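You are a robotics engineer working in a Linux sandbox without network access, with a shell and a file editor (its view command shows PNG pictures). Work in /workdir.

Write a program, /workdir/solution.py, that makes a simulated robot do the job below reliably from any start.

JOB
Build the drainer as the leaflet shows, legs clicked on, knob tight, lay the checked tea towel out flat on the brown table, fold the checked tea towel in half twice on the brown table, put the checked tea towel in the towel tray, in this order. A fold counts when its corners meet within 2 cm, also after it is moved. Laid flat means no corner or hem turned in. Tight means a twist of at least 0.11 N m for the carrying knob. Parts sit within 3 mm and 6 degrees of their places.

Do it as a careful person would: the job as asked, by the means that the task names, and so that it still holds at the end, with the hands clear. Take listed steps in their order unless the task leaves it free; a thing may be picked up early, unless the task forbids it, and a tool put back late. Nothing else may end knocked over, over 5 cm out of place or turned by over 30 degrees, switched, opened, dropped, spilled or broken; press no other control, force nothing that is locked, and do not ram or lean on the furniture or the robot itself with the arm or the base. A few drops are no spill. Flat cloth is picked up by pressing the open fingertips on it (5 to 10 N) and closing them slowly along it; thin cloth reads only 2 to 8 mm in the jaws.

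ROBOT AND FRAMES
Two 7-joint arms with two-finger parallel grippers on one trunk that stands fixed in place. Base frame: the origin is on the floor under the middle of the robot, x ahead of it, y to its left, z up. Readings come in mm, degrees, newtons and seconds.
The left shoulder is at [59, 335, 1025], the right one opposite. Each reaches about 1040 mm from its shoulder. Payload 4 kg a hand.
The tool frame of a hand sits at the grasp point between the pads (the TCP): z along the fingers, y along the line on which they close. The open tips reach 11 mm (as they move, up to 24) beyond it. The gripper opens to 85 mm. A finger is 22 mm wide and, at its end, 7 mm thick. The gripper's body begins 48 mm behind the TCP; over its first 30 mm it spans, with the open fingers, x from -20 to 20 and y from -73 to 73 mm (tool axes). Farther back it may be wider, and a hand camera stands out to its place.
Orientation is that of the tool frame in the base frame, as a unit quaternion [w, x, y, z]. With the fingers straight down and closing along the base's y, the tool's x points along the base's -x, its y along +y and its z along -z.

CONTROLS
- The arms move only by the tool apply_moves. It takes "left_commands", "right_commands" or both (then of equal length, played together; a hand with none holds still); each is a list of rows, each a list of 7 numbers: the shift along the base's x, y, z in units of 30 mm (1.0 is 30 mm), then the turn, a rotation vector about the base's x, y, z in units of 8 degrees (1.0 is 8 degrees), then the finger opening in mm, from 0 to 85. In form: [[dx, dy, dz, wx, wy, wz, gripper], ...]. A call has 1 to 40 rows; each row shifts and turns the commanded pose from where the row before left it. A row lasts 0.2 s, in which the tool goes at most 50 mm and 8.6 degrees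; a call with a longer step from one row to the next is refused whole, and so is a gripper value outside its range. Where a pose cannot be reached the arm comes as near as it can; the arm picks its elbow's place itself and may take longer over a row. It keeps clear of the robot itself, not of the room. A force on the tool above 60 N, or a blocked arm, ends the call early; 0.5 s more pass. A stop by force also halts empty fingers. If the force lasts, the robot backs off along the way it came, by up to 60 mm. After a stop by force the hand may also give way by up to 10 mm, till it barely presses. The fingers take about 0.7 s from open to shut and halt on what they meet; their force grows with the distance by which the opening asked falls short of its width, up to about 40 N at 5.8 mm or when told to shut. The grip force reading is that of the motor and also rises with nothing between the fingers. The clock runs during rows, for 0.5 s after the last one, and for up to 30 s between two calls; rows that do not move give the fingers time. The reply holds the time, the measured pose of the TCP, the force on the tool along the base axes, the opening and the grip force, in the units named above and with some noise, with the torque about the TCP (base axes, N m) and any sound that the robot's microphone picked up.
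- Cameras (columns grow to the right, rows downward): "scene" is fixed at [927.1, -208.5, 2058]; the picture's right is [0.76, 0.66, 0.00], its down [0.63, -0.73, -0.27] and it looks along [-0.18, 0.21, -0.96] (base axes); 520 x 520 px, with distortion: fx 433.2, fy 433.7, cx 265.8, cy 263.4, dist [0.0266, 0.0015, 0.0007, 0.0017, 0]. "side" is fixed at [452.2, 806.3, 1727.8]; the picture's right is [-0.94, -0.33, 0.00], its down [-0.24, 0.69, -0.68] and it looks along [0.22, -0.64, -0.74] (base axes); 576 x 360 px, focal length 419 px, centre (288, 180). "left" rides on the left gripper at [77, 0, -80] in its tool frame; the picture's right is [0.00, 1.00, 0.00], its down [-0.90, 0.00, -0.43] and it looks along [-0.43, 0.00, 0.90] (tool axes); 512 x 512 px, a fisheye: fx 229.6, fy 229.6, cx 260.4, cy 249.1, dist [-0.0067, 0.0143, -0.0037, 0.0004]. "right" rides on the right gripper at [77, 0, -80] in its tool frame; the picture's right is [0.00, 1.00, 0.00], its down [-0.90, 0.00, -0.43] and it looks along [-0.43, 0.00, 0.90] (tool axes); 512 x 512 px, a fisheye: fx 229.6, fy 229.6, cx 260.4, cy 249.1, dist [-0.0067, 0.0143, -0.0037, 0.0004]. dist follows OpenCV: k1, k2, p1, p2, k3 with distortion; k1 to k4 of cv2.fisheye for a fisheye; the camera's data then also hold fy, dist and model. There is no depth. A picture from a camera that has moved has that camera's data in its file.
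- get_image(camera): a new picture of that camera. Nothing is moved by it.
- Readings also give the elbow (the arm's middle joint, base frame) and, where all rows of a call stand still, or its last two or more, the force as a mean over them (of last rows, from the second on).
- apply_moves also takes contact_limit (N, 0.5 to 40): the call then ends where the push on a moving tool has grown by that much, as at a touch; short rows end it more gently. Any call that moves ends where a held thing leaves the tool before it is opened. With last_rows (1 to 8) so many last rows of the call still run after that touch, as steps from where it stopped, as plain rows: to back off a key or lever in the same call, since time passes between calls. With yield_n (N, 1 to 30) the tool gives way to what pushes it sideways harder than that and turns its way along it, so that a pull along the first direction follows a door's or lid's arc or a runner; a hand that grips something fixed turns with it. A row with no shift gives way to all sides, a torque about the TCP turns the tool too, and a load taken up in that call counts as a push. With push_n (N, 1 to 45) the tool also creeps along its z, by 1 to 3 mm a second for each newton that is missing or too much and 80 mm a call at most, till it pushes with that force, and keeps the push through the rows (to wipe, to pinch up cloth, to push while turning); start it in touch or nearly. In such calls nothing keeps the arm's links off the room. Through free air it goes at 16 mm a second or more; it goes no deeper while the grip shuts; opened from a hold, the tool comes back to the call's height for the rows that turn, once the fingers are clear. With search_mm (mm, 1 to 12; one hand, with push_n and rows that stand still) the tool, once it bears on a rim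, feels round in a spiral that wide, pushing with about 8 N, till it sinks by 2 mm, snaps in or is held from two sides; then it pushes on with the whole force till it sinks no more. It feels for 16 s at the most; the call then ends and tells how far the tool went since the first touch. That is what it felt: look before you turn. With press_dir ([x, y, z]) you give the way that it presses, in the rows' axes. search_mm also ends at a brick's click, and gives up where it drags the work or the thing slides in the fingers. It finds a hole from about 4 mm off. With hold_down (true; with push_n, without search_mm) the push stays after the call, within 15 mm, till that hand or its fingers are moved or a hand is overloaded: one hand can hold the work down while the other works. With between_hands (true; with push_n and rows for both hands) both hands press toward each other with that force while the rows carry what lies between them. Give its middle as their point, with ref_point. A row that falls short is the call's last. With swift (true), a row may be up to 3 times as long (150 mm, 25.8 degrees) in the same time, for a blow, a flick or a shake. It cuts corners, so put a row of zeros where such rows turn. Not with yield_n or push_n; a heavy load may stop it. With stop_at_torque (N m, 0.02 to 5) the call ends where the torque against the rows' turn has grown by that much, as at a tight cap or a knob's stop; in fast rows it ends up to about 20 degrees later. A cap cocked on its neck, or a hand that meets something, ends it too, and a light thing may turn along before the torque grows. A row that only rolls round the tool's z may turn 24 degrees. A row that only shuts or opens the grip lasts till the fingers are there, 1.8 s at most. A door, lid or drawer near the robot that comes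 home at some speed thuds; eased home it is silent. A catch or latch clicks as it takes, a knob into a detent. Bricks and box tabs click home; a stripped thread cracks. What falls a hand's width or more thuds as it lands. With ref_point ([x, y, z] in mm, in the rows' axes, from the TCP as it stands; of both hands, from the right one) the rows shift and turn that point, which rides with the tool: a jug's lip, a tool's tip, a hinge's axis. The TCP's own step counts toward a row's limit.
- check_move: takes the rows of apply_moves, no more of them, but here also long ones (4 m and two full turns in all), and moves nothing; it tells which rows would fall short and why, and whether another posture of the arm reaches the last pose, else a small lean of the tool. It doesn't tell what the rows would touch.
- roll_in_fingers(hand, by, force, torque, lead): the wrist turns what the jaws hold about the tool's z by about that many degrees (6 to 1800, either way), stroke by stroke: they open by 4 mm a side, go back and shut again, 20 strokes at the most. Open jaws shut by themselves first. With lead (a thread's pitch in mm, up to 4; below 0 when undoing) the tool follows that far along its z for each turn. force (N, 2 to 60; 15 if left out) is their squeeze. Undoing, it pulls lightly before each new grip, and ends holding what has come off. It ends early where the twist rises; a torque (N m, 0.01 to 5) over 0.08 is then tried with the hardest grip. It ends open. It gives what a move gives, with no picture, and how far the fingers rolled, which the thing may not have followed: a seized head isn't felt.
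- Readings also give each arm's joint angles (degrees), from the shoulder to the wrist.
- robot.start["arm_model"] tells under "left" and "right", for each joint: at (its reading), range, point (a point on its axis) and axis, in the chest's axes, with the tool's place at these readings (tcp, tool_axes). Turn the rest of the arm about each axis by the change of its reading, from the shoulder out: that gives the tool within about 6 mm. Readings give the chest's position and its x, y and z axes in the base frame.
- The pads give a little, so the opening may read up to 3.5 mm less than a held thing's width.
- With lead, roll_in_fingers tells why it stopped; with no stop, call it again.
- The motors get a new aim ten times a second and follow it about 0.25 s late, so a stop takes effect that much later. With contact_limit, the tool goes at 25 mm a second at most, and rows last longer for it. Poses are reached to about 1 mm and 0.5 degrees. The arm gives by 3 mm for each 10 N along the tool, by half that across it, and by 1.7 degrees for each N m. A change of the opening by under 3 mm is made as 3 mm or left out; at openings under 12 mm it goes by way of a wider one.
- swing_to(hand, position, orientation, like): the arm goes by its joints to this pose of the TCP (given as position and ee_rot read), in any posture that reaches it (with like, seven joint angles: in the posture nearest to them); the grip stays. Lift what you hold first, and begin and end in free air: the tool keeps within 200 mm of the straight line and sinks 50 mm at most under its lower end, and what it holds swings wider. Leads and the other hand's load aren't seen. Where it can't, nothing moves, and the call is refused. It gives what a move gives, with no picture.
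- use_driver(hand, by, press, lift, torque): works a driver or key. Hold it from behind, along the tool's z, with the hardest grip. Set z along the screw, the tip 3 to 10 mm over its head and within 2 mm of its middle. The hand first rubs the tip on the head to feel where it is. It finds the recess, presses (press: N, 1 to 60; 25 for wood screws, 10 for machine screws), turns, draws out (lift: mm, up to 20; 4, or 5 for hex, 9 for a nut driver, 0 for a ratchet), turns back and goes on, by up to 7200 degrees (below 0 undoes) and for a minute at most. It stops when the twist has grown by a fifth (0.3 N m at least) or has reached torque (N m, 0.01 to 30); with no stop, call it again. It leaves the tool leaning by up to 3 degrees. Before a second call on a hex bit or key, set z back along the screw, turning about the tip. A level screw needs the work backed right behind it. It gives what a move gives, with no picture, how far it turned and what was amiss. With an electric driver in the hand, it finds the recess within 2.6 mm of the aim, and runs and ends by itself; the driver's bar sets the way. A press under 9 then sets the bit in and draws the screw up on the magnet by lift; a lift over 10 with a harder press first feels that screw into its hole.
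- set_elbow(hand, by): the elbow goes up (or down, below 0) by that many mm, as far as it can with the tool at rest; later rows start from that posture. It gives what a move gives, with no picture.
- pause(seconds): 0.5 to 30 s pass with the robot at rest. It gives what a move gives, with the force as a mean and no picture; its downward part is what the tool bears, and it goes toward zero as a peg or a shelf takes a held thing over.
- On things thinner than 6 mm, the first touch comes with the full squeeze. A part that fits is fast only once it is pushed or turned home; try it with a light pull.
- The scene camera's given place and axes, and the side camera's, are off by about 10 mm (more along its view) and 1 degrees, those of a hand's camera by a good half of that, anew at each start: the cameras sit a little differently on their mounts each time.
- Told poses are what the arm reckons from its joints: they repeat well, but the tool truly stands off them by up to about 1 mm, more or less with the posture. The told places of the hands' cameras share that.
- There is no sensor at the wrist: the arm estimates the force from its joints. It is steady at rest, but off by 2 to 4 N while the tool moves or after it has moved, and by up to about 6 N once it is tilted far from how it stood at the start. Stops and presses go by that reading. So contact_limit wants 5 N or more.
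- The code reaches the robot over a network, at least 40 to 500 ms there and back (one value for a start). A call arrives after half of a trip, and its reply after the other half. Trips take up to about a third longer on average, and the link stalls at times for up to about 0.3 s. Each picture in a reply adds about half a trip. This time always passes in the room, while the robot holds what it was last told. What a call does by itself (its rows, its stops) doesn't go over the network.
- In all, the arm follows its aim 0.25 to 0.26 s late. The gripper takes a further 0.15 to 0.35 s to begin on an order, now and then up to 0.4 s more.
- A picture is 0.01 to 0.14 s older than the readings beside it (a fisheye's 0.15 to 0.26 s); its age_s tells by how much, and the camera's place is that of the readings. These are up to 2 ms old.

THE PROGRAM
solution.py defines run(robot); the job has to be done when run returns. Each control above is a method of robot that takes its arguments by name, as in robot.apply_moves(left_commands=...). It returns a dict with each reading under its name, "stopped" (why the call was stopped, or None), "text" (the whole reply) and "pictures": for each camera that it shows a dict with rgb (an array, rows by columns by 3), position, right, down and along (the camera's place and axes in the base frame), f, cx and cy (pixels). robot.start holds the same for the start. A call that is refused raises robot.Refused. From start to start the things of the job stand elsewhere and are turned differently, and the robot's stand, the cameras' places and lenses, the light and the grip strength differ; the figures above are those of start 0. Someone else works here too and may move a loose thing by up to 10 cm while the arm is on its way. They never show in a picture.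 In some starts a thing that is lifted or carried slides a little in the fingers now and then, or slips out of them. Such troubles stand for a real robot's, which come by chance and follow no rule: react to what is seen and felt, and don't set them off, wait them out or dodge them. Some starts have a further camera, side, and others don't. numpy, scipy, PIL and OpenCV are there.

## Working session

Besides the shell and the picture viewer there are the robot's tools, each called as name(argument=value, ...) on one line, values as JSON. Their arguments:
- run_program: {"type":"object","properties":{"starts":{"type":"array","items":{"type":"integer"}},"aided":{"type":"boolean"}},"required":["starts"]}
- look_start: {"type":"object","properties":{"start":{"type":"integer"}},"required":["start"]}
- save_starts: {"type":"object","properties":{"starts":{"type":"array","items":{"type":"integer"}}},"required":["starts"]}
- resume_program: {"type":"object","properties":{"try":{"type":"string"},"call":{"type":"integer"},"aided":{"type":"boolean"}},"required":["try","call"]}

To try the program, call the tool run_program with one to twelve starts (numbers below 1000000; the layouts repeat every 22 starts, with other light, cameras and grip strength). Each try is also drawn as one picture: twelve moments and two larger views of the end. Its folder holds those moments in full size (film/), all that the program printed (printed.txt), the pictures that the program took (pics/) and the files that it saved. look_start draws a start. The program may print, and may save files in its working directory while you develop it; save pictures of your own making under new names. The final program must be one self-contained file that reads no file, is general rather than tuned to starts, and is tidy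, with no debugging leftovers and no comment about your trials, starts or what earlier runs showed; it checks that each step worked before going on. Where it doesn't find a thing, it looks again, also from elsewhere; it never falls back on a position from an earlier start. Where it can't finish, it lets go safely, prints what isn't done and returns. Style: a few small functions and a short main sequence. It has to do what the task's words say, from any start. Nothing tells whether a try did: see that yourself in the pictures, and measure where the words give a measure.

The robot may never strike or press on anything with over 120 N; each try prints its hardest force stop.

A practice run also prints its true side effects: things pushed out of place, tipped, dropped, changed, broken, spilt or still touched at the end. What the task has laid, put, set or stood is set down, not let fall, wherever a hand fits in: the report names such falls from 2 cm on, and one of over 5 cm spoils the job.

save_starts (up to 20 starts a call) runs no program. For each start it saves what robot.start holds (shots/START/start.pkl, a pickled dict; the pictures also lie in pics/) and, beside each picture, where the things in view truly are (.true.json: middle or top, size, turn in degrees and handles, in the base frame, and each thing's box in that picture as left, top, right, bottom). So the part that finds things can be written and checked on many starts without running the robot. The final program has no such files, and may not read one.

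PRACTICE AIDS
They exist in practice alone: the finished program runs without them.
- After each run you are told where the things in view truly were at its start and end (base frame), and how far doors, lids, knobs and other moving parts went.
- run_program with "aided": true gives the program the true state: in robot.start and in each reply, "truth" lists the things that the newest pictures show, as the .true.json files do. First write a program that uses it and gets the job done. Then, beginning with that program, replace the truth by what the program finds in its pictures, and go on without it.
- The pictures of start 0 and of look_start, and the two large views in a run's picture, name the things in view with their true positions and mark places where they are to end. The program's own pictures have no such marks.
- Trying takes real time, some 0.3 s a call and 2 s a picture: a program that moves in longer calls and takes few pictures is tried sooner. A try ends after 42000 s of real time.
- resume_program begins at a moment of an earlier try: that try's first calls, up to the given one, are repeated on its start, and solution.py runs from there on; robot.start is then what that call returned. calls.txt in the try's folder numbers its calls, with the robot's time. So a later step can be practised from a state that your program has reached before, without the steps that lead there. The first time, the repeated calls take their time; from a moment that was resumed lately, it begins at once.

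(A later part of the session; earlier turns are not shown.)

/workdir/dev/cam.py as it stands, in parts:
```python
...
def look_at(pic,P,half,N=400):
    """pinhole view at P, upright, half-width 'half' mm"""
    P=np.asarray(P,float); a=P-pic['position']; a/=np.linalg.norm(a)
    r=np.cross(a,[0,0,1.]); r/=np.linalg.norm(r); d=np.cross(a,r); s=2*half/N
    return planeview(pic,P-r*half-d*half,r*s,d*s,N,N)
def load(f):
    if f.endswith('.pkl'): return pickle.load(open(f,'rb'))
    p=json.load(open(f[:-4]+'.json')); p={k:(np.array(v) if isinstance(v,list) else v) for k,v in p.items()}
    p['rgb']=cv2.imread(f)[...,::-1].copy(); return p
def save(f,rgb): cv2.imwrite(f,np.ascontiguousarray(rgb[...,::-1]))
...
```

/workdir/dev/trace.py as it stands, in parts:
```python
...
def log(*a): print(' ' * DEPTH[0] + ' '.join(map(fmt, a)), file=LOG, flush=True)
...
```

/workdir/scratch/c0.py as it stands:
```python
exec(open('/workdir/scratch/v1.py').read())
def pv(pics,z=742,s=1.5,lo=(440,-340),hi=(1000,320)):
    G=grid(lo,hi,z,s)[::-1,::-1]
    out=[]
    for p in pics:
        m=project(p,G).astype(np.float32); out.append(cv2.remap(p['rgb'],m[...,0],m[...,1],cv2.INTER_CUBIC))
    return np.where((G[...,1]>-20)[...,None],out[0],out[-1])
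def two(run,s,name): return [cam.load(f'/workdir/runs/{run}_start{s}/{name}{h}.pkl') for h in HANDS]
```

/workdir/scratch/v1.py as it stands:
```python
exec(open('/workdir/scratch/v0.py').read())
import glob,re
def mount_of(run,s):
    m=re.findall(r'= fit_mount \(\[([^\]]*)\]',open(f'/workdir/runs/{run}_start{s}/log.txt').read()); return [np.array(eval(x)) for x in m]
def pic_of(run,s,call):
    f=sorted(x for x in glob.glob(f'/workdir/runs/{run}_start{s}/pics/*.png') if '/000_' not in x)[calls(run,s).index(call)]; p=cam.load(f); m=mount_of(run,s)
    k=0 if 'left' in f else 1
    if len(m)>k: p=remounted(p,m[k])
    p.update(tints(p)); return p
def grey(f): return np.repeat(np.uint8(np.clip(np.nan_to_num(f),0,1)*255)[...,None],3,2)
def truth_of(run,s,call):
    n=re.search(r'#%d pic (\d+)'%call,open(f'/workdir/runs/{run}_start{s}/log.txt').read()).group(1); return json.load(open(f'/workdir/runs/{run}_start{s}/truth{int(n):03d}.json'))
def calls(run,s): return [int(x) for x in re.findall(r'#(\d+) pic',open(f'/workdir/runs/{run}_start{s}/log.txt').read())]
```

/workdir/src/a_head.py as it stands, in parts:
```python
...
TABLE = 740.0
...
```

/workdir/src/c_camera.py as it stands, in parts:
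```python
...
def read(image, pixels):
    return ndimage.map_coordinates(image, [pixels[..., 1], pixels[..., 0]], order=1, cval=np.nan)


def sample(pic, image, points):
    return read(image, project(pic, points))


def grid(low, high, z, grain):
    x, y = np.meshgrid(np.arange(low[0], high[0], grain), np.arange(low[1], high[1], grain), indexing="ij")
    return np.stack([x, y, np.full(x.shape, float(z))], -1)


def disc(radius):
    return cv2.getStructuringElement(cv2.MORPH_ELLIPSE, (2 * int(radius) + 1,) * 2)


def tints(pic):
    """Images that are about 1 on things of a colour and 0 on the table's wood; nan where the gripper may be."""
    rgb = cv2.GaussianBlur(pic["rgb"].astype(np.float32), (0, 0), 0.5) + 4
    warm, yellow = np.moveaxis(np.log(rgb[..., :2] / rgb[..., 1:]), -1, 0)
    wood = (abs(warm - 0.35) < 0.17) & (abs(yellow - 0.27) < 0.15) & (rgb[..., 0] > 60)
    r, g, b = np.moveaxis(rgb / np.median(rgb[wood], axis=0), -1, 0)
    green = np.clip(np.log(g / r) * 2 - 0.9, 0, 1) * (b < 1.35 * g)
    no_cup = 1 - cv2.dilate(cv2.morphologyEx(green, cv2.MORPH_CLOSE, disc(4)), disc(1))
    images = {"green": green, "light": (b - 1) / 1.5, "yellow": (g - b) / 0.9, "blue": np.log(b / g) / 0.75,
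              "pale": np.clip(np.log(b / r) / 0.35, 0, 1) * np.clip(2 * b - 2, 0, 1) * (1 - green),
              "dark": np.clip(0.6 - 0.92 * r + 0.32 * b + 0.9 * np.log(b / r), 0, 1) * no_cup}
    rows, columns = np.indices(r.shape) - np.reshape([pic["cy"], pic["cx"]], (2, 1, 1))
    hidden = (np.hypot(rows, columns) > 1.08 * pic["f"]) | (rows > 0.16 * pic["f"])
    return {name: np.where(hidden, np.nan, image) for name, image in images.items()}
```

View /workdir/v/m.png

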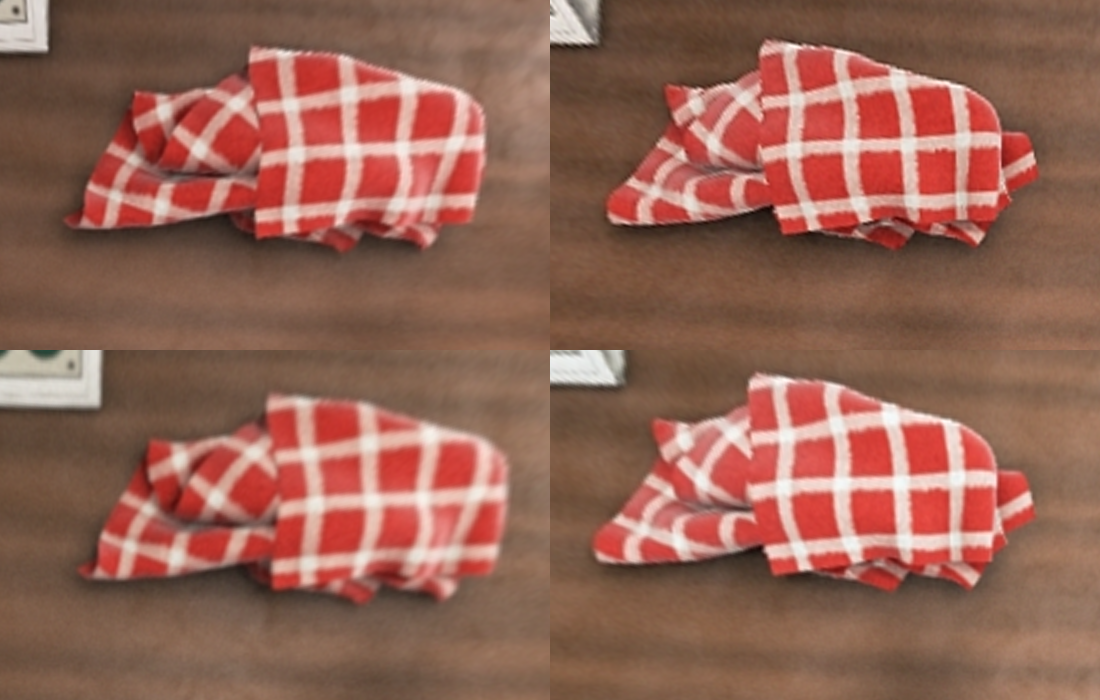

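```bash
cd /workdir && for r in 013 014 015 016 017 018 019; do echo "=== $r"; sed -n '/^def run/,$p' runs/${r}_start19/solution.py | cut -c1-260; echo "--- log"; cut -c1-200 runs/${r}_start19/log.txt | grep -vE "^\[" | head -30; done 2>&1 | head -230
```

```text
=== 013
def run(robot):
    A = Arms(robot); XY, mask, C = look(A, 'f1'); y = C[:, 1].mean(); col = XY[mask & (np.abs(XY[..., 1] - y) < 12)][:, 0]
    allx = XY[mask & (np.abs(XY[..., 1] - 230 - y) < 12) | mask & (np.abs(XY[..., 1] + 230 - y) < 12)][:, 0]; bias = C[:, 0].mean() - np.percentile(allx, 1); log('bias', bias)
    hem, far = np.percentile(col, [.5, 99.5]) + bias; log('hem', hem, far)
    slide(A, {h: (hem + 52, y + SIDE[h] * 130) for h in HANDS}, 474 - hem, 744); C = towel(A, 'slid')
    A.move({'right': pose_of('right', (470, -150), 900, 90, (50, 0))})
    fold_two(A, C[:, 1].mean(), far + 474 - hem, 474)
    XY, mask, C = look(A, 'f2', 746); log('fold2 spread', spread_of(C))
    A.move({'left': pose_of('left', (520, 380), 1010, 0, (10, 0))})
    pts = XY[mask]; y = np.median(pts[pts[:, 0] < 600, 1]); hem = C[:, 0].mean()
    slide(A, {'right': (hem + 52, y)}, 474 - hem, 748); log('slid spread', spread_of(towel(A, 'slid')))
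    carry(A, y)
--- log
f1 t 146.1 [[540, 236, 741], [537, -281, 741], [535, -280, 744], [534, 235, 743]] open 0.51 top 753.0
bias 2.5
hem 528.5 714.5
slid l t 152.1 [528.5, 107.3, 728.2, 180.0, 0.2, 0.0] F [1.6, 0.0, 6.4] w 85.3 1.3 j7 5.5  
slid r t 152.1 [526.4, -151.5, 728.9, -179.8, 0.2, 0.0] F [2.4, -0.3, 6.4] w 85.3 0.5 j7 13.6  
slid t 154.2 [[486, 236, 741], [489, -280, 741], [486, -279, 744], [481, 235, 743]] open 0.5 top 753.0
A t 165.8 w 40 f 8 [('l', [646, -22], [180, 0, 0], 3.1)] 
faces at r t 170.3 [518.8, -21.7, 737.7, -89.9, 74.7, 0.1] F [-0.9, -0.1, -0.1] w 85.3 0.0 j7 63.8  
faces shut r t 172.4 [496.1, -21.5, 743.4, -89.9, 74.9, 0.1] F [-1.9, 1.3, 2.6] w 2.3 41.9 j7 64.1  
through l t 175.1 [677.8, -21.7, 1034.8, 180.0, 14.3, -8.4] F [-2.0, -1.3, -0.3] w 3.1 42.0 j7 -18.0  
through r t 175.1 [530.5, -21.8, 1030.5, -89.9, 74.8, -0.0] F [0.1, 1.7, 0.6] w 2.3 41.6 j7 108.9  
hang t 175.1 [[513, -12, 794], [517, -35, 793], [500, -59, 812], [501, 13, 807]] open 0.07 top 1049.0
through l t 177.2 [637.9, 22.7, 1034.3, 209.9, 7.8, -4.4] F [0.0, -0.2, 1.2] w 3.1 41.8 j7 -44.2  ['right hand out of reach, approached as far as the arm can: row 5 (row 5: joint 4 at its en']
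through r t 177.2 [513.5, -47.6, 1031.4, -90.1, 68.8, 28.1] F [-0.3, 1.1, 1.4] w 2.3 41.7 j7 72.5  ['right hand out of reach, approached as far as the arm can: row 5 (row 5: joint 4 at its en']
hang t 178.2 [[483, -55, 801], [508, -66, 788], [499, -77, 800], [462, -53, 823]] open 0.07 top 1050.0
through l t 185.3 [774.2, 47.7, 759.5, 269.9, 12.1, -4.5] F [-2.0, -2.2, 1.4] w 3.1 41.8 j7 -94.5  
through r t 185.3 [774.2, -99.3, 754.7, -89.9, 13.4, 63.8] F [-1.2, 0.5, 7.0] w 2.3 42.0 j7 119.1  
laid t 185.3 [[552, -114, 741], [597, -98, 741], [599, -112, 741], [568, -133, 741]] open 0.21 top 790.0
f2 t 193.1 [[549, -128, 741], [599, -129, 741], [596, -142, 741], [558, -145, 741]] open 0.25 top 771.0
fold2 spread [50.0, 49.0, 13.3, 19.2, 44.0, 38.1]
slid r t 200.3 [527.1, -119.4, 731.5, -180.1, 0.3, 0.5] F [3.1, 1.1, 5.4] w 85.5 1.9 j7 -22.2  
slid t 201.8 [[451, -130, 739], [501, -129, 741], [498, -142, 741], [458, -144, 739]] open 0.26 top 771.0
slid spread [50.0, 48.5, 13.3, 15.7, 45.6, 40.1]
faces at r t 208.7 [520.3, -120.6, 738.5, -89.7, 74.8, 0.1] F [-0.6, 1.2, 1.7] w 85.3 0.1 j7 51.9  
faces shut r t 210.8 [496.8, -119.7, 746.0, -90.0, 75.2, 0.0] F [-1.8, 1.4, 4.4] w 5.7 41.3 j7 51.2  
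hang r t 217.3 [830.5, -420.2, 1040.0, -89.9, 60.0, 0.1] F [-0.8, 1.8, 1.5] w 5.7 42.1 j7 53.7  
carry hang t 217.3 [[786, -431, 1061], [830, -429, 1038], [829, -442, 1038], [793, -446, 1063]] open 0.09 top 1063.0
in tray r t 221.7 [590.2, -420.0, 761.8, -89.8, 20.0, -0.1] F [2.1, 1.4, 4.1] w 5.7 42.0 j7 61.6  
in tray t 221.7 [[570, -431, 806], [588, -429, 761], [589, -442, 760], [579, -446, 803]] open 0.22 top 806.0
end t 227.3 [[542, -432, 774], [569, -427, 745], [575, -444, 746], [544, -444, 765]] open 0.23 top 781.0
=== 014
def run(robot):
    A = Arms(robot); y = -22; hem, far = 528.5, 714.5
    slide(A, {h: (hem + 52, y + SIDE[h] * 130) for h in HANDS}, 474 - hem, 744); C = towel(A, 'slid')
    A.move({'right': pose_of('right', (470, -150), 900, 90, (50, 0))})
    fold_two(A, C[:, 1].mean(), far + 474 - hem, 474)
    XY, mask, C = look(A, 'f2', 746); log('fold2 spread', spread_of(C))
    A.move({'left': pose_of('left', (520, 380), 1010, 0, (10, 0))})
    y = C[:, 1].mean() + 93; hem = np.percentile(XY[mask & (np.abs(XY[..., 1] - y) < 12)][:, 0], .5) + 2.5; log('hem', hem)
    slide(A, {'right': (hem + 52, y)}, 474 - hem, 748); log('slid spread', spread_of(towel(A, 'slid')))
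    carry(A, y)
--- log
slid l t 150.5 [527.3, 107.1, 728.4, 180.0, 0.2, 0.0] F [2.6, -0.7, 7.7] w 85.3 2.0 j7 5.7  
slid r t 150.5 [526.5, -151.5, 728.9, -180.0, 0.2, 0.0] F [4.6, -1.1, 6.5] w 85.3 0.5 j7 13.9  
slid t 152.0 [[495, 236, 741], [482, -280, 739], [479, -279, 743], [490, 235, 743]] open 0.5 top 753.0
A t 163.7 w 40 f 8 [('l', [646, -22], [180, 0, 0], 2.9)] 
faces at r t 167.5 [519.8, -22.5, 736.5, -90.1, 74.9, -0.4] F [-0.2, 2.0, 0.3] w 85.3 0.0 j7 63.6  
faces shut r t 169.6 [495.9, -21.1, 743.2, -89.8, 75.1, -0.0] F [-1.8, 1.3, 2.2] w 2.3 42.0 j7 64.2  
through l t 172.8 [738.2, -21.0, 1034.6, 179.8, 21.7, -11.4] F [-2.3, -0.1, -1.3] w 2.9 41.7 j7 -14.8  
through r t 172.8 [590.6, -21.3, 1030.3, -89.8, 75.0, -0.1] F [0.3, 2.6, 0.3] w 2.3 41.5 j7 101.1  
hang t 172.8 [[583, -13, 791], [576, -28, 799], [574, -33, 802], [571, 12, 803]] open 0.06 top 1047.0
through l t 177.5 [460.3, 48.3, 1035.3, 270.0, 0.2, -0.2] F [-0.2, -2.2, -0.2] w 2.9 41.8 j7 -100.8  
through r t 177.5 [460.8, -99.9, 1030.5, -90.0, 13.9, 63.7] F [0.0, 0.3, 5.2] w 2.3 41.7 j7 -29.6  
hang t 178.5 [[429, -141, 819], [440, -106, 786], [453, -113, 794], [416, -157, 847]] open 0.06 top 1062.0
through l t 183.9 [775.4, 47.3, 759.3, 270.1, 12.2, -4.9] F [-0.7, -2.0, -0.5] w 2.9 41.9 j7 -94.7  
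through r t 183.9 [774.6, -99.9, 754.0, -90.1, 13.5, 63.5] F [-2.4, 0.6, 6.3] w 2.3 41.7 j7 -42.7  
laid t 183.9 [[542, -118, 741], [538, -97, 742], [540, -99, 741], [558, -132, 741]] open 0.26 top 789.0
f2 t 191.7 [[530, -114, 741], [528, -93, 742], [530, -94, 741], [545, -129, 741]] open 0.27 top 773.0
fold2 spread [21.1, 20.0, 2.4, 21.2, 39.8, 38.1]
hem 542.5
slid r t 199.8 [526.1, -14.8, 731.2, -180.1, 0.0, 0.1] F [0.2, 0.9, 4.1] w 85.3 1.1 j7 -168.2  
slid t 201.3 [[477, -116, 736], [478, -94, 741], [480, -95, 738], [486, -128, 741]] open 0.27 top 773.0
slid spread [22.6, 21.3, 3.7, 15.8, 34.9, 33.7]
faces at r t 205.6 [499.8, -15.4, 850.9, -115.7, 53.5, -0.1] F [-0.7, 0.5, 1.3] w 85.3 0.0 j7 -106.4  ['right hand out of reach, approached as far as the arm can: row 12 (row 12: the arm would m']
=== 015
def run(robot):
    A = Arms(robot); A.move({'left': pose_of('left', (520, 380), 1010, 0, (10, 0)), 'right': pose_of('right', (600, 100), 850)})
    for y, w, f, rows in ((150, 60, 8, 8), (-190, 60, 18, 8), (65, 85, 8, 10), (-105, 85, 18, 10), (-20, 40, 5, 12)):
        trial(A, 'right', (620, y), w, f, rows)
--- log
   t 147.7 [[540, 236, 741], [537, -281, 741], [535, -280, 744], [534, 235, 743]] open 0.51 top 753.0
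   t 154.1 [[556, 225, 741], [535, -252, 741], [532, -250, 744], [557, 226, 748]] open 0.45 top 774.0
TRIAL (620, 150) 60 8 8 gathered bottom/top [40.0, 39.0] width 3.9 F [0.4, 1.9, 7.6]
   t 158.3 [[536, 236, 741], [535, -252, 741], [532, -250, 744], [537, 239, 745]] open 0.48 top 762.0
   left [29.0, 26.0]
   t 158.3 [[536, 236, 741], [535, -252, 741], [532, -250, 744], [537, 239, 745]] open 0.48 top 762.0
   t 164.9 [[533, 231, 741], [544, -221, 753], [566, -234, 781], [533, 232, 743]] open 0.44 top 802.0
TRIAL (620, -190) 60 18 8 gathered bottom/top [36.0, 23.0] width 3.1 F [-0.3, -0.6, 19.0]
   t 168.8 [[533, 231, 741], [533, -246, 741], [530, -246, 744], [533, 232, 743]] open 0.47 top 772.0
   left [11.0, 11.0]
   t 168.8 [[533, 231, 741], [533, -246, 741], [530, -246, 744], [533, 232, 743]] open 0.47 top 772.0
   t 176.9 [[541, 205, 741], [536, -241, 741], [532, -240, 743], [542, 201, 743]] open 0.43 top 786.0
TRIAL (620, 65) 85 8 10 gathered bottom/top [31.0, 37.0] width 9.6 F [-0.5, -1.0, 8.9]
   t 181.5 [[540, 219, 741], [536, -241, 741], [532, -240, 743], [541, 215, 743]] open 0.44 top 764.0
   left [17.0, 23.0]
   t 181.5 [[540, 219, 741], [536, -241, 741], [532, -240, 743], [541, 215, 743]] open 0.44 top 764.0
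   t 189.9 [[540, 219, 741], [542, -207, 741], [538, -206, 744], [540, 214, 743]] open 0.4 top 785.0
TRIAL (620, -105) 85 18 10 gathered bottom/top [34.0, 35.0] width 3.9 F [1.4, -4.7, 17.9]
   t 193.7 [[540, 219, 741], [540, -228, 741], [536, -226, 743], [540, 214, 743]] open 0.42 top 768.0
   left [13.0, 15.0]
   t 193.7 [[540, 219, 741], [540, -228, 741], [536, -226, 743], [540, 214, 743]] open 0.42 top 768.0
   t 199.3 [[540, 217, 741], [540, -228, 741], [536, -226, 743], [536, 207, 743]] open 0.42 top 777.0
TRIAL (620, -20) 40 5 12 gathered bottom/top [2.0, 7.0] width 3.1 F [0.8, 1.6, 5.2]
   t 202.5 [[540, 217, 741], [540, -228, 741], [536, -226, 743], [536, 208, 743]] open 0.43 top 776.0
   left [2.0, 6.0]
=== 016
def run(robot):
    A = Arms(robot); y = -22; hem, far = 528.5, 714.5
    fold_two_F(A, y, far, hem)
    XY, mask, C = look(A, 'f2', 746); log('fold2 spread', spread_of(C))
    A.move({'left': pose_of('left', (520, 380), 1010, 0, (10, 0))})
    y = C[:, 1].mean() + 93; hem = np.percentile(XY[mask & (np.abs(XY[..., 1] - y) < 12)][:, 0], .5) + 2.5; log('hem', hem)
    slide(A, {'right': (hem + 70, y)}, 472 - hem, 748, 8); log('slid spread', spread_of(towel(A, 'slid')))
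    carry(A, y)
--- log
fold2 t 157.1 w 56 f 10 [('l', [698, -22], [180, 7, 0], 3.6), ('r', [546, -22], [-180, 10, 0], 9.6)] 
pinched l t 157.1 [698.4, -22.6, 754.0, 180.0, 6.9, -0.2] F [-0.9, 0.7, -0.3] w 3.6 41.5 j7 -37.6  
pinched r t 157.1 [545.5, -21.5, 757.7, -180.0, 10.2, -0.1] F [1.5, 0.2, -0.2] w 9.6 37.3 j7 -3.8  
pinched t 157.1 [[550, 212, 741], [532, -255, 741], [530, -253, 744], [542, 207, 742]] open 0.45 top 775.0
through l t 161.8 [646.8, -17.4, 1030.1, 180.2, 12.2, 0.0] F [11.6, 0.0, 2.0] w 3.6 41.5 j7 -49.6  
through r t 161.8 [489.2, -20.3, 1029.7, -179.7, 7.6, 0.0] F [-10.2, -0.1, -2.2] w 9.6 37.8 j7 -17.2  
hang t 161.8 [[508, -10, 783], [488, -21, 781], [481, -28, 788], [488, -11, 800]] open 0.04 top 1045.0
through l t 165.0 [458.8, 15.1, 1029.1, 269.7, -0.1, 2.4] F [-1.0, 5.0, -2.6] w 3.1 41.5 j7 -156.8  
through r t 165.0 [465.3, -141.0, 1033.5, -90.2, 0.4, -0.4] F [0.8, -4.7, 2.7] w 3.6 13.3 j7 75.8  
hang t 165.9 [[455, -128, 782], [465, -141, 780], [468, -155, 795], [458, -152, 802]] open 0.04 top 1051.0
through l t 170.9 [765.5, 17.6, 756.4, 270.2, 14.5, 1.2] F [-1.6, 3.7, -0.7] w 3.1 42.1 j7 -135.6  
through r t 170.9 [765.3, -136.7, 752.7, -89.8, 6.6, -0.9] F [-0.9, -3.1, 2.7] w 3.6 13.9 j7 82.2  
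laid t 170.9 [[527, -124, 744], [527, -133, 743], [543, -148, 741], [539, -139, 746]] open 0.24 top 774.0
f2 t 177.6 [[527, -124, 744], [527, -133, 743], [543, -148, 741], [539, -139, 746]] open 0.27 top 761.0
fold2 spread [9.1, 29.0, 22.0, 19.3, 13.7, 11.0]
hem 548.5
slid r t 184.7 [544.1, -41.4, 730.6, -180.1, 0.0, 0.0] F [4.0, -0.1, 6.8] w 85.3 1.2 j7 -0.9  
slid t 186.4 [[465, -124, 719], [466, -133, 717], [479, -148, 726], [468, -139, 736]] open 0.26 top 757.0
slid spread [9.3, 28.7, 21.8, 22.9, 20.0, 17.4]
faces at r t 192.1 [519.8, -42.9, 737.9, -89.8, 75.0, 0.0] F [-0.7, 0.9, 1.6] w 85.3 0.1 j7 58.3  
faces shut r t 194.2 [496.6, -42.7, 745.3, -89.9, 75.4, 0.3] F [0.0, 1.6, 3.5] w 3.9 41.7 j7 58.4  
hang r t 201.4 [829.6, -419.5, 1039.2, -89.8, 60.0, 0.2] F [-0.6, 1.0, -1.4] w 3.9 42.0 j7 56.1  
carry hang t 201.4 [[769, -439, 1002], [765, -425, 986], [787, -420, 962], [773, -454, 1006]] open 0.07 top 1059.0
in tray r t 205.8 [593.3, -420.0, 760.8, -90.0, 22.4, -0.1] F [1.9, 0.9, 4.6] w 3.9 41.6 j7 58.6  
in tray t 205.8 [[554, -495, 784], [555, -476, 745], [571, -455, 745], [566, -510, 776]] open 0.24 top 794.0
end t 212.6 [[549, -502, 757], [552, -487, 745], [570, -457, 745], [565, -516, 762]] open 0.25 top 771.0
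end spread [19.4, 51.1, 35.0, 21.8, 36.0, 61.6]
=== 017
def run(robot):
    A = Arms(robot); y = -22; hem, far = 528.5, 714.5
    slide(A, {h: (hem + 52, y + SIDE[h] * 130) for h in HANDS}, 473 - hem, 744, 8); C = towel(A, 'slid')
    A.move({'right': pose_of('right', (490, -130), 880, 90, (50, 0))})
    fold_two(A, C[:, 1].mean(), far + 475 - hem)
    XY, mask, C = look(A, 'f2', 746); log('fold2 spread', spread_of(C))
    A.move({'left': pose_of('left', (520, 380), 1010, 0, (10, 0))})
    D = C[:, :2].mean(0); mid = XY[mask].mean(0); by = -bearing(mid - D); r = np.linalg.norm(mid - D); log('by', by, r)
    twist(A, 'right', D + (mid - D) * .8, np.array([460 + r * .8, -20]), by, 748); C = towel(A, 'twisted'); log('spread', spread_of(C)); snap(A, 'scene', 's3a')
    carry(A, C[:, 1].mean())
--- log
slid l t 149.8 [527.4, 107.4, 728.3, 180.1, 0.5, 0.0] F [1.0, -0.2, 8.8] w 85.5 2.1 j7 5.5  
slid r t 149.8 [527.9, -151.9, 728.8, -179.9, 0.5, 0.0] F [3.3, 0.9, 7.1] w 85.5 0.6 j7 13.9  
slid t 152.0 [[487, 235, 741], [483, -281, 740], [480, -280, 743], [482, 235, 743]] open 0.51 top 753.0
A t 162.9 w 36 f 8 [('l', [647, -22], [180, 0, 0], 3.1)] 
A t 162.9 [[500, 228, 741], [496, -273, 741], [494, -272, 744], [495, 228, 743]] open 0.48 top 771.0
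faces at r t 167.5 [518.8, -39.5, 738.1, -89.7, 74.8, 0.3] F [-0.7, 2.5, 0.9] w 85.3 0.0 j7 58.9  
faces shut r t 170.2 [496.3, -39.0, 743.3, -89.8, 74.9, -0.0] F [-2.5, 2.6, 3.6] w 2.9 8.2 j7 59.8  
through l t 173.8 [694.0, -139.5, 1027.4, 179.9, 37.3, 0.2] F [-3.7, -0.6, 0.3] w 3.1 41.5 j7 -34.1  
through r t 173.8 [545.5, -157.0, 1030.0, -90.0, 69.8, 0.1] F [1.6, 1.6, -0.7] w 2.9 8.6 j7 92.9  
hang t 174.8 [[547, -144, 779], [510, -164, 811], [504, -174, 820], [546, -137, 779]] open 0.06 top 1042.0
through l t 179.8 [694.3, 134.8, 755.7, 180.0, -0.1, -0.2] F [-1.1, 0.6, -0.1] w 3.1 41.7 j7 -1.3  
through r t 179.8 [545.3, 118.7, 757.9, -90.0, 69.9, 0.0] F [-1.6, 0.8, 1.2] w 2.9 8.5 j7 102.8  
laid t 179.8 [[551, -90, 741], [515, -93, 741], [511, -92, 744], [541, -83, 741]] open 0.26 top 772.0
f2 t 187.5 [[551, -90, 741], [515, -94, 741], [511, -92, 744], [541, -83, 741]] open 0.27 top 767.0
fold2 spread [36.2, 40.2, 5.4, 12.2, 28.2, 31.5]
by -50.7 139.3
twisted r t 195.8 [573.7, -16.3, 729.5, 154.8, 0.5, 0.5] F [1.0, 2.4, 10.9] w 86.3 3.0 j7 104.8  
twisted t 197.1 [[473, -48, 718], [468, -12, 707], [461, -9, 711], [478, -23, 729]] open 0.27 top 766.0
spread [38.0, 41.4, 8.6, 27.8, 26.6, 28.4]
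faces at r t 205.8 [507.2, -21.7, 853.1, -38.3, 58.8, -0.0] F [-0.7, 0.6, 0.0] w 85.3 0.1 j7 -175.4  ['right hand out of reach, approached as far as the arm can: row 27 (row 27: joint 6, 7 at i']
=== 018
def run(robot):
    A = Arms(robot); y = -22; hem, far = 528.5, 714.5
    slide(A, {h: (hem + 52, y + SIDE[h] * 130) for h in HANDS}, 473 - hem, 744, 8); C = towel(A, 'slid')
    A.move({'right': pose_of('right', (490, -130), 880, 90, (50, 0)), 'left': pose_of('left', (700, 330), 1000, -90, (0, -35))})
    fold_kite(A, C[:, 1].mean())
    XY, mask, C = look(A, 'f2', 746); log('fold2 spread', spread_of(C)); log(A.reply['right_joint angles']); A.take(robot.set_elbow(hand='right', by=400)); log(A.reply['time'], A.reply['right_joint angles'], A.reply['text'][-200:])
    A.move({'left': pose_of('left', (520, 380), 1010, 0, (10, 0))})
    D = C[:, :2].mean(0); mid = XY[mask].mean(0); by = -bearing(mid - D); r = np.linalg.norm(mid - D); log('by', by, r)
    twist(A, 'right', D + (mid - D) * .8, np.array([460 + r * .8, -20]), by, 748); C = towel(A, 'twisted'); log('spread', spread_of(C)); snap(A, 'scene', 's3a')
    carry(A, C[:, 1].mean())
--- log
slid l t 149.8 [527.4, 107.4, 728.3, 180.1, 0.5, 0.0] F [1.0, -0.2, 8.8] w 85.5 2.1 j7 5.5  
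slid r t 149.8 [527.9, -151.9, 728.8, -179.9, 0.5, 0.0] F [3.3, 0.9, 7.1] w 85.5 0.6 j7 13.9  
slid t 152.0 [[487, 235, 741], [483, -281, 740], [480, -280, 743], [482, 235, 743]] open 0.51 top 753.0
faces at r t 159.8 [518.9, -21.9, 738.0, -90.1, 74.9, -0.2] F [-2.0, 1.2, 0.4] w 85.3 0.0 j7 64.4  
faces shut r t 161.8 [495.2, -22.7, 743.4, -89.9, 75.0, 0.2] F [-0.1, 1.8, 3.6] w 2.3 41.6 j7 64.2  
hang r t 167.9 [650.2, -129.6, 1099.9, -89.9, 80.0, -0.2] F [-1.2, 2.8, 1.2] w 2.3 41.7 j7 90.7  
hang t 167.9 [[603, -112, 863], [596, -101, 867], [592, -101, 874], [606, -102, 882]] open 0.1 top 1107.0
laid t 173.2 [[579, 19, 741], [552, -43, 741], [551, -40, 744], [583, 31, 741]] open 0.24 top 783.0
f2 t 181.6 [[577, 16, 741], [552, -47, 741], [551, -45, 744], [580, 30, 741]] open 0.24 top 780.0
fold2 spread [67.8, 66.4, 3.7, 14.3, 81.9, 80.5]
183.8 [13.5, 28.2, -8.2, 75.3, -172.1, -67.5, 157.2] ight_elbow: [254.1, -288.9, 1396.0]
right hand out of reach, approached as far as the arm can: row 1
chest position: [0.1, -0.0, 1024.8]
chest axes: [[1.0, 0.0, 0.0], [0.0, 1.0, 0.0], [0.0, 0.0, 1.0]]
by -34.4 111.0
twisted r t 191.7 [551.1, -17.2, 731.3, -197.2, 0.8, 0.8] F [2.6, 2.2, 9.6] w 85.5 0.3 j7 108.1  
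twisted t 193.1 [[492, -14, 740], [476, -53, 693], [473, -54, 697], [501, 6, 741]] open 0.24 top 774.0
spread [63.1, 61.7, 5.1, 22.0, 80.1, 79.5]
faces at r t 198.5 [520.5, -28.6, 738.6, -90.4, 75.2, -0.5] F [-0.5, 2.7, 1.5] w 85.3 0.0 j7 77.1  
faces shut r t 200.5 [496.4, -28.3, 744.8, -89.9, 75.1, -0.0] F [-0.7, 1.8, 1.3] w 4.7 39.8 j7 75.8  
hang r t 210.0 [806.8, -503.2, 1090.2, -126.2, 40.5, -29.4] F [1.8, 2.0, -1.9] w 4.4 42.4 j7 83.1  
carry hang t 210.0 [[808, -489, 1094], [786, -501, 1085], [773, -492, 1117], [727, -503, 747]] open 0.09 top 1117.0
in tray r t 214.8 [588.1, -345.1, 758.3, -126.0, 19.6, -14.3] F [0.4, 0.5, 2.4] w 4.4 41.7 j7 90.6  
in tray t 214.8 [[591, -332, 766], [563, -342, 766], [566, -343, 797], [669, -428, 745]] open 0.2 top 797.0
end t 219.5 [[586, -323, 756], [553, -341, 746], [538, -327, 777], [669, -428, 745]] open 0.2 top 791.0
end spread [38.9, 52.5, 37.2, 134.3, 145.0, 168.5]
=== 019
def run(robot):
    A = Arms(robot)
    fold_two(A, np.array([622, -22.5]), 0, (50, 70), 12)
    XY, mask, C = look(A, 'f2', 746); log('fold2 spread', spread_of(C))
    A.move({'left': pose_of('left', (520, 380), 1010, 0, (10, 0))})
    D = C[:, :2].mean(0); a = D + [90, 80]
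    twist(A, 'right', a, a + [470, -100] - D, 0, 748); C = towel(A, 'slid'); log('spread', spread_of(C))
    carry(A, C[:, 1].mean() + 24)
--- log
g0 50 12 width 6.0 4.7
g0 t 158.0 [[544, 222, 741], [537, -262, 741], [535, -260, 744], [539, 222, 743]] open 0.47 top 768.0
g1 70 12 width 5.7 5.8
g1 t 171.3 [[546, 206, 741], [537, -243, 741], [535, -241, 744], [540, 206, 743]] open 0.44 top 778.0
```

```bash
cd /workdir && for s in 0 2 3 13 15 16 19; do echo "== $s"; grep -E "^(fold2|f2)" runs/011_start$s/log.txt | cut -c1-200; done; cat runs/019_start19/log.txt | cut -c1-200; cd scratch; cat > a.py <<'E'
exec(open('c0.py').read())
import os
top=[];bot=[]
for s in (0,2,3,13,15,16):
    p=cam.load(f'/workdir/runs/011_start{s}/f2hang.pkl') if os.path.exists(f'/workdir/runs/011_start{s}/f2hang.pkl') else None
    top.append(cam.look_at(p,[460,-150,900],190,266) if p else np.zeros((266,266,3),np.uint8))
    bot.append(pv(two('011',s,'f2')[1:],746,1.5,(440,-340),(839,59)))
cam.save('/workdir/v/m.png',np.vstack([np.hstack(top),np.hstack(bot)]))
E
python3 a.py
```

```text
== 0
fold2 t 183.8 w 60 f 8 [('r', [627, -20], [-179, 0, 0], 6.4)] 
f2 hang t 186.3 [[582, -14, 767], [585, -24, 769], [581, -34, 770], [581, -10, 770]] open 0.06 top 1051.0
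f2 t 201.7 [[534, -230, 744], [536, -227, 743], [536, -231, 741], [534, -231, 746]] open 0.25 top 755.0
fold2 spread [3.7, 3.7, 4.5, 2.2, 5.4, 5.4]
== 2
fold2 t 183.2 w 50 f 8 [('r', [631, -24], [-178, 0, 0], 3.6)] 
f2 hang t 186.0 [[581, -36, 763], [600, -43, 770], [575, -56, 771], [588, -23, 766]] open 0.06 top 1037.0
f2 t 202.2 [[533, -242, 745], [535, -239, 741], [540, -247, 741], [536, -243, 747]] open 0.25 top 755.0
fold2 spread [5.4, 9.5, 9.4, 3.7, 7.3, 8.2]
== 3
fold2 t 154.5 w 60 f 8 [('r', [626, -21], [-180, 0, 0], 10.3)] 
f2 hang t 157.0 [[665, 64, 742], [617, -88, 743], [592, -23, 764], [591, 6, 779]] open 0.11 top 1037.0
f2 t 172.8 [[456, -130, 699], [660, -95, 741], [526, -188, 741], [544, -220, 745]] open 0.24 top 778.0
fold2 spread [211.2, 100.1, 163.1, 134.0, 170.6, 36.9]
== 13
fold2 t 190.5 w 50 f 8 [('r', [625, -19], [-180, 0, 0], 1.9)] 
fold2 t 207.6 w 80 f 12 [('r', [625, -19], [-180, 0, 0], 3.3)] 
f2 hang t 210.2 [[571, -19, 781], [576, -32, 783], [568, -39, 801], [567, -20, 798]] open 0.06 top 1065.0
f2 t 226.7 [[550, -242, 743], [553, -239, 741], [569, -247, 741], [563, -249, 746]] open 0.26 top 769.0
fold2 spread [4.7, 19.7, 17.9, 15.1, 15.0, 8.1]
== 15
fold2 t 191.4 w 70 f 8 [('r', [627, -19], [-180, 0, 0], 4.8)] 
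f2 hang t 194.0 [[594, -22, 747], [585, -22, 780], [575, -16, 786], [564, 7, 786]] open 0.07 top 1038.0
f2 t 210.5 [[510, -205, 741], [545, -229, 742], [558, -246, 741], [543, -234, 744]] open 0.25 top 775.0
fold2 spread [42.4, 63.1, 21.4, 44.0, 5.7, 19.4]
== 16
fold2 t 172.3 w 60 f 8 [('r', [627, -21], [-180, 0, 0], 2.9)] 
f2 hang t 174.8 [[631, 48, 741], [638, -94, 741], [565, -38, 791], [591, 4, 781]] open 0.1 top 1037.0
f2 t 190.4 [[459, -124, 709], [470, -71, 744], [551, -196, 741], [542, -185, 744]] open 0.23 top 780.0
fold2 spread [64.5, 121.1, 149.0, 108.8, 134.8, 14.5]
== 19
fold2 t 156.0 w 60 f 8 [('r', [627, -22], [-180, 0, 0], 9.1)] 
f2 hang t 158.8 [[633, 68, 741], [591, -86, 741], [631, -26, 767], [576, -22, 779]] open 0.11 top 1036.0
f2 t 174.3 [[443, -169, 722], [608, -108, 741], [529, -186, 741], [533, -179, 749]] open 0.21 top 779.0
fold2 spread [176.9, 89.7, 111.0, 94.5, 103.6, 11.4]
g0 50 12 width 6.0 4.7
g0 t 158.0 [[544, 222, 741], [537, -262, 741], [535, -260, 744], [539, 222, 743]] open 0.47 top 768.0
g1 70 12 width 5.7 5.8
g1 t 171.3 [[546, 206, 741], [537, -243, 741], [535, -241, 744], [540, 206, 743]] open 0.44 top 778.0
f2 hang t 174.9 [[582, -13, 769], [578, -25, 769], [562, -19, 777], [578, -3, 772]] open 0.06 top 1041.0
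w 5.2
f2 hang t 179.7 [[442, -103, 780], [452, -107, 780], [445, -122, 790], [431, -107, 784]] open 0.06 top 1049.0
laid t 184.4 [[512, -152, 743], [511, -147, 742], [522, -156, 741], [513, -155, 746]] open 0.23 top 782.0
f2 t 192.1 [[512, -152, 743], [511, -147, 742], [522, -156, 741], [513, -155, 746]] open 0.25 top 759.0
fold2 spread [5.2, 11.0, 14.2, 4.4, 9.2, 10.3]
twisted r t 201.0 [563.6, -22.6, 729.9, -180.3, 0.3, -0.3] F [3.1, -3.1, 10.0] w 86.1 2.4 j7 8.4  
slid t 202.3 [[473, -104, 735], [472, -99, 734], [483, -108, 737], [473, -107, 739]] open 0.25 top 756.0
spread [5.2, 11.0, 14.5, 5.0, 9.5, 10.2]
faces at r t 208.2 [519.8, -80.7, 738.4, -90.6, 74.8, -0.5] F [-1.3, 1.4, 1.7] w 85.3 0.1 j7 49.7  
[87.6, 83.8, 30.0, 126.5, -58.7, -55.4, 49.7] [83.9, 88.1, 1067.0]
faces shut r t 210.2 [496.3, -80.3, 745.1, -90.2, 75.1, 0.0] F [-1.6, 2.8, 4.7] w 3.9 41.4 j7 49.1  
hang r t 216.7 [808.4, -346.6, 1089.0, -57.2, 37.9, 24.2] F [-1.0, -0.2, 2.1] w 3.9 42.1 j7 158.4  
carry hang t 216.7 [[805, -376, 1108], [802, -373, 1106], [812, -379, 1095], [808, -378, 1108]] open 0.09 top 1109.0
in tray r t 221.5 [590.8, -487.5, 759.0, -57.2, 20.7, 13.1] F [1.3, -0.3, 5.9] w 4.4 42.1 j7 163.7  
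in tray t 221.5 [[594, -513, 784], [590, -510, 783], [588, -517, 767], [597, -514, 783]] open 0.22 top 788.0
end t 228.5 [[566, -521, 748], [563, -516, 747], [575, -524, 745], [572, -520, 750]] open 0.23 top 790.0
end spread [5.9, 9.9, 14.6, 6.4, 10.3, 7.1]
```

View /workdir/v/m.png

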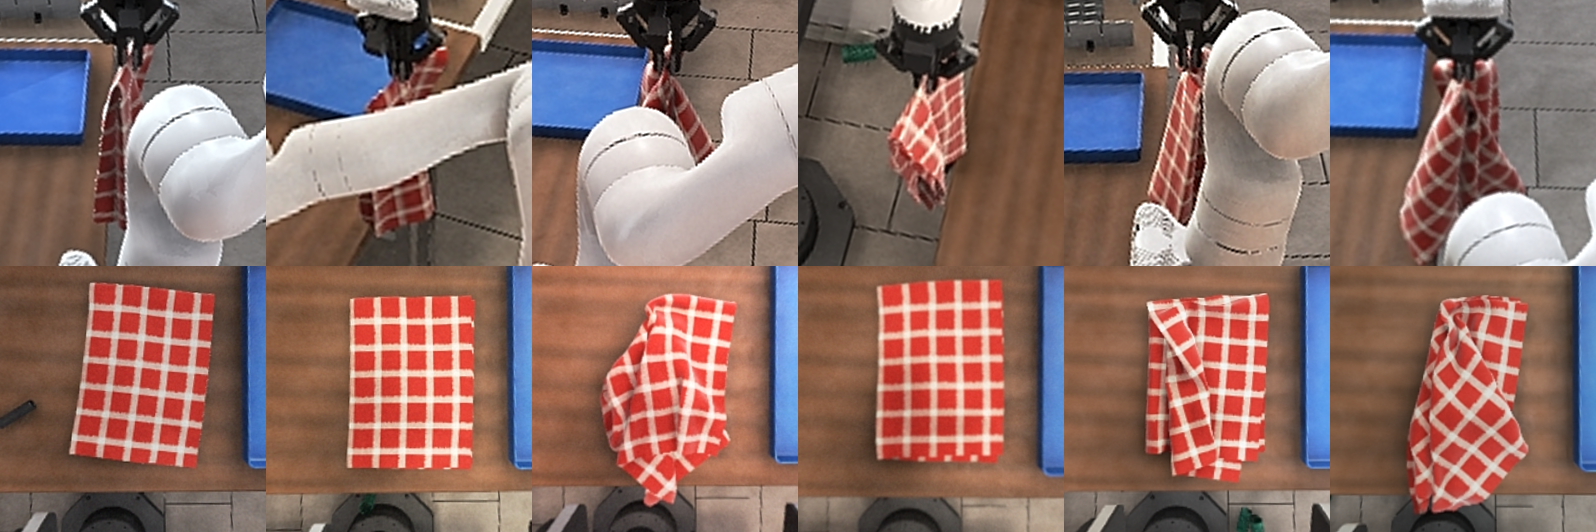

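```bash
cd /workdir && python3 - <<'E'
import re
f='src/c_camera.py'; s=open(f).read()
old=s[s.index('    images = {"green"'):s.index('    rows, columns = np.indices')]
new='''    images = {"green": green, "light": (b - 1) / 1.5, "blue": np.log(b / g) / 0.75, "wood": 1 + np.log(r / b) / 0.6,
              "yellow": np.clip(np.log(g / b) / 0.35, 0, 1) * np.clip(2 * g - 1, 0, 1),
              "pale": np.clip(np.log(b / r) / 0.35, 0, 1) * np.clip(2 * b - 2, 0, 1) * (1 - green),
              "dark": np.clip(0.6 - 0.92 * r + 0.32 * b + 0.9 * np.log(b / r), 0, 1) * no_cup,
              "red": np.log(r / g) - np.maximum(0, np.log(g / b)), "white": (g - 1) / 1.3 * (r > 1.1)}
'''
open(f,'w').write(s.replace(old,new))
E
cd scratch; cat >> c0.py <<'E'
PLAN = grid((440, -600), (1100, 600), TABLE + 2, 2)
def cover_of(pics,mid=-20,up=0):
    red,white=(np.where(PLAN[...,1]>mid,*(sample(p,p[t],PLAN+[0,0,up]) for p in (pics[0],pics[-1])))>0.45 for t in('red','white'))
    body=cv2.morphologyEx(cv2.morphologyEx(np.uint8(red),cv2.MORPH_OPEN,disc(1)),cv2.MORPH_CLOSE,disc(7))
    body=cv2.morphologyEx(body|(white&cv2.dilate(body,disc(4))),cv2.MORPH_CLOSE,disc(3))
    lab,n=ndimage.label(ndimage.binary_fill_holes(body))
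    return lab==1+np.argmax(np.bincount(lab.ravel())[1:])
def tinted(ps): return [dict(p,**tints(p)) for p in ps]
E
cat > a.py <<'E'
exec(open('c0.py').read())
rows=[]
for s in (0,5,19):
    row=[]
    for n in ('o2','f1','f2'):
        try: ps=tinted(two('011',s,n)); m=cover_of(ps)
        except Exception as e: row.append(np.zeros((280,330,3),np.uint8)); continue
        im=pv(ps,742,2,(440,-340),(1000,320)).copy(); mm=m[:280,130:460][::-1,::-1]
        im[mm&~ndimage.binary_erosion(mm)]=(0,255,0); row.append(im)
        print(s,n,np.round(cv2.minAreaRect(PLAN[m][:,:2].astype(np.float32))[1]),m.sum()*4)
    rows.append(np.hstack(row))
cam.save('/workdir/v/m.png',cv2.resize(np.vstack(rows),None,fx=1.4,fy=1.4,interpolation=cv2.INTER_NEAREST))
for s in (2,3,13,15,16):
    for n in ('o2','f1','f2'):
        ps=tinted(two('011',s,n)); m=cover_of(ps); print(s,n,np.round(cv2.minAreaRect(PLAN[m][:,:2].astype(np.float32))[1]),m.sum()*4,end=' | ')
    print()
E
python3 a.py
```

```text
0 o2 [517. 375.] 190984
0 f1 [197. 521.] 95868
0 f2 [193. 267.] 49804
5 o2 [373. 497.] 170384
5 f1 [206. 507.] 89964
5 f2 [222. 271.] 49172
19 o2 [522. 384.] 192852
19 f1 [200. 522.] 96828
19 f2 [168. 315.] 37252
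2 o2 [378. 517.] 189204 | 2 f1 [526. 190.] 95868 | 2 f2 [188. 263.] 47964 | 
3 o2 [521. 390.] 187328 | 3 f1 [200. 515.] 93376 | 3 f2 [194. 311.] 43088 | 
13 o2 [394. 525.] 195496 | 13 f1 [527. 197.] 97492 | 13 f2 [192. 274.] 50400 | 
15 o2 [374. 509.] 183420 | 15 f1 [512. 194.] 92468 | 15 f2 [178. 285.] 44784 | 
16 o2 [522. 386.] 194200 | 16 f1 [199. 522.] 97568 | 16 f2 [174. 312.] 43512 | 
```

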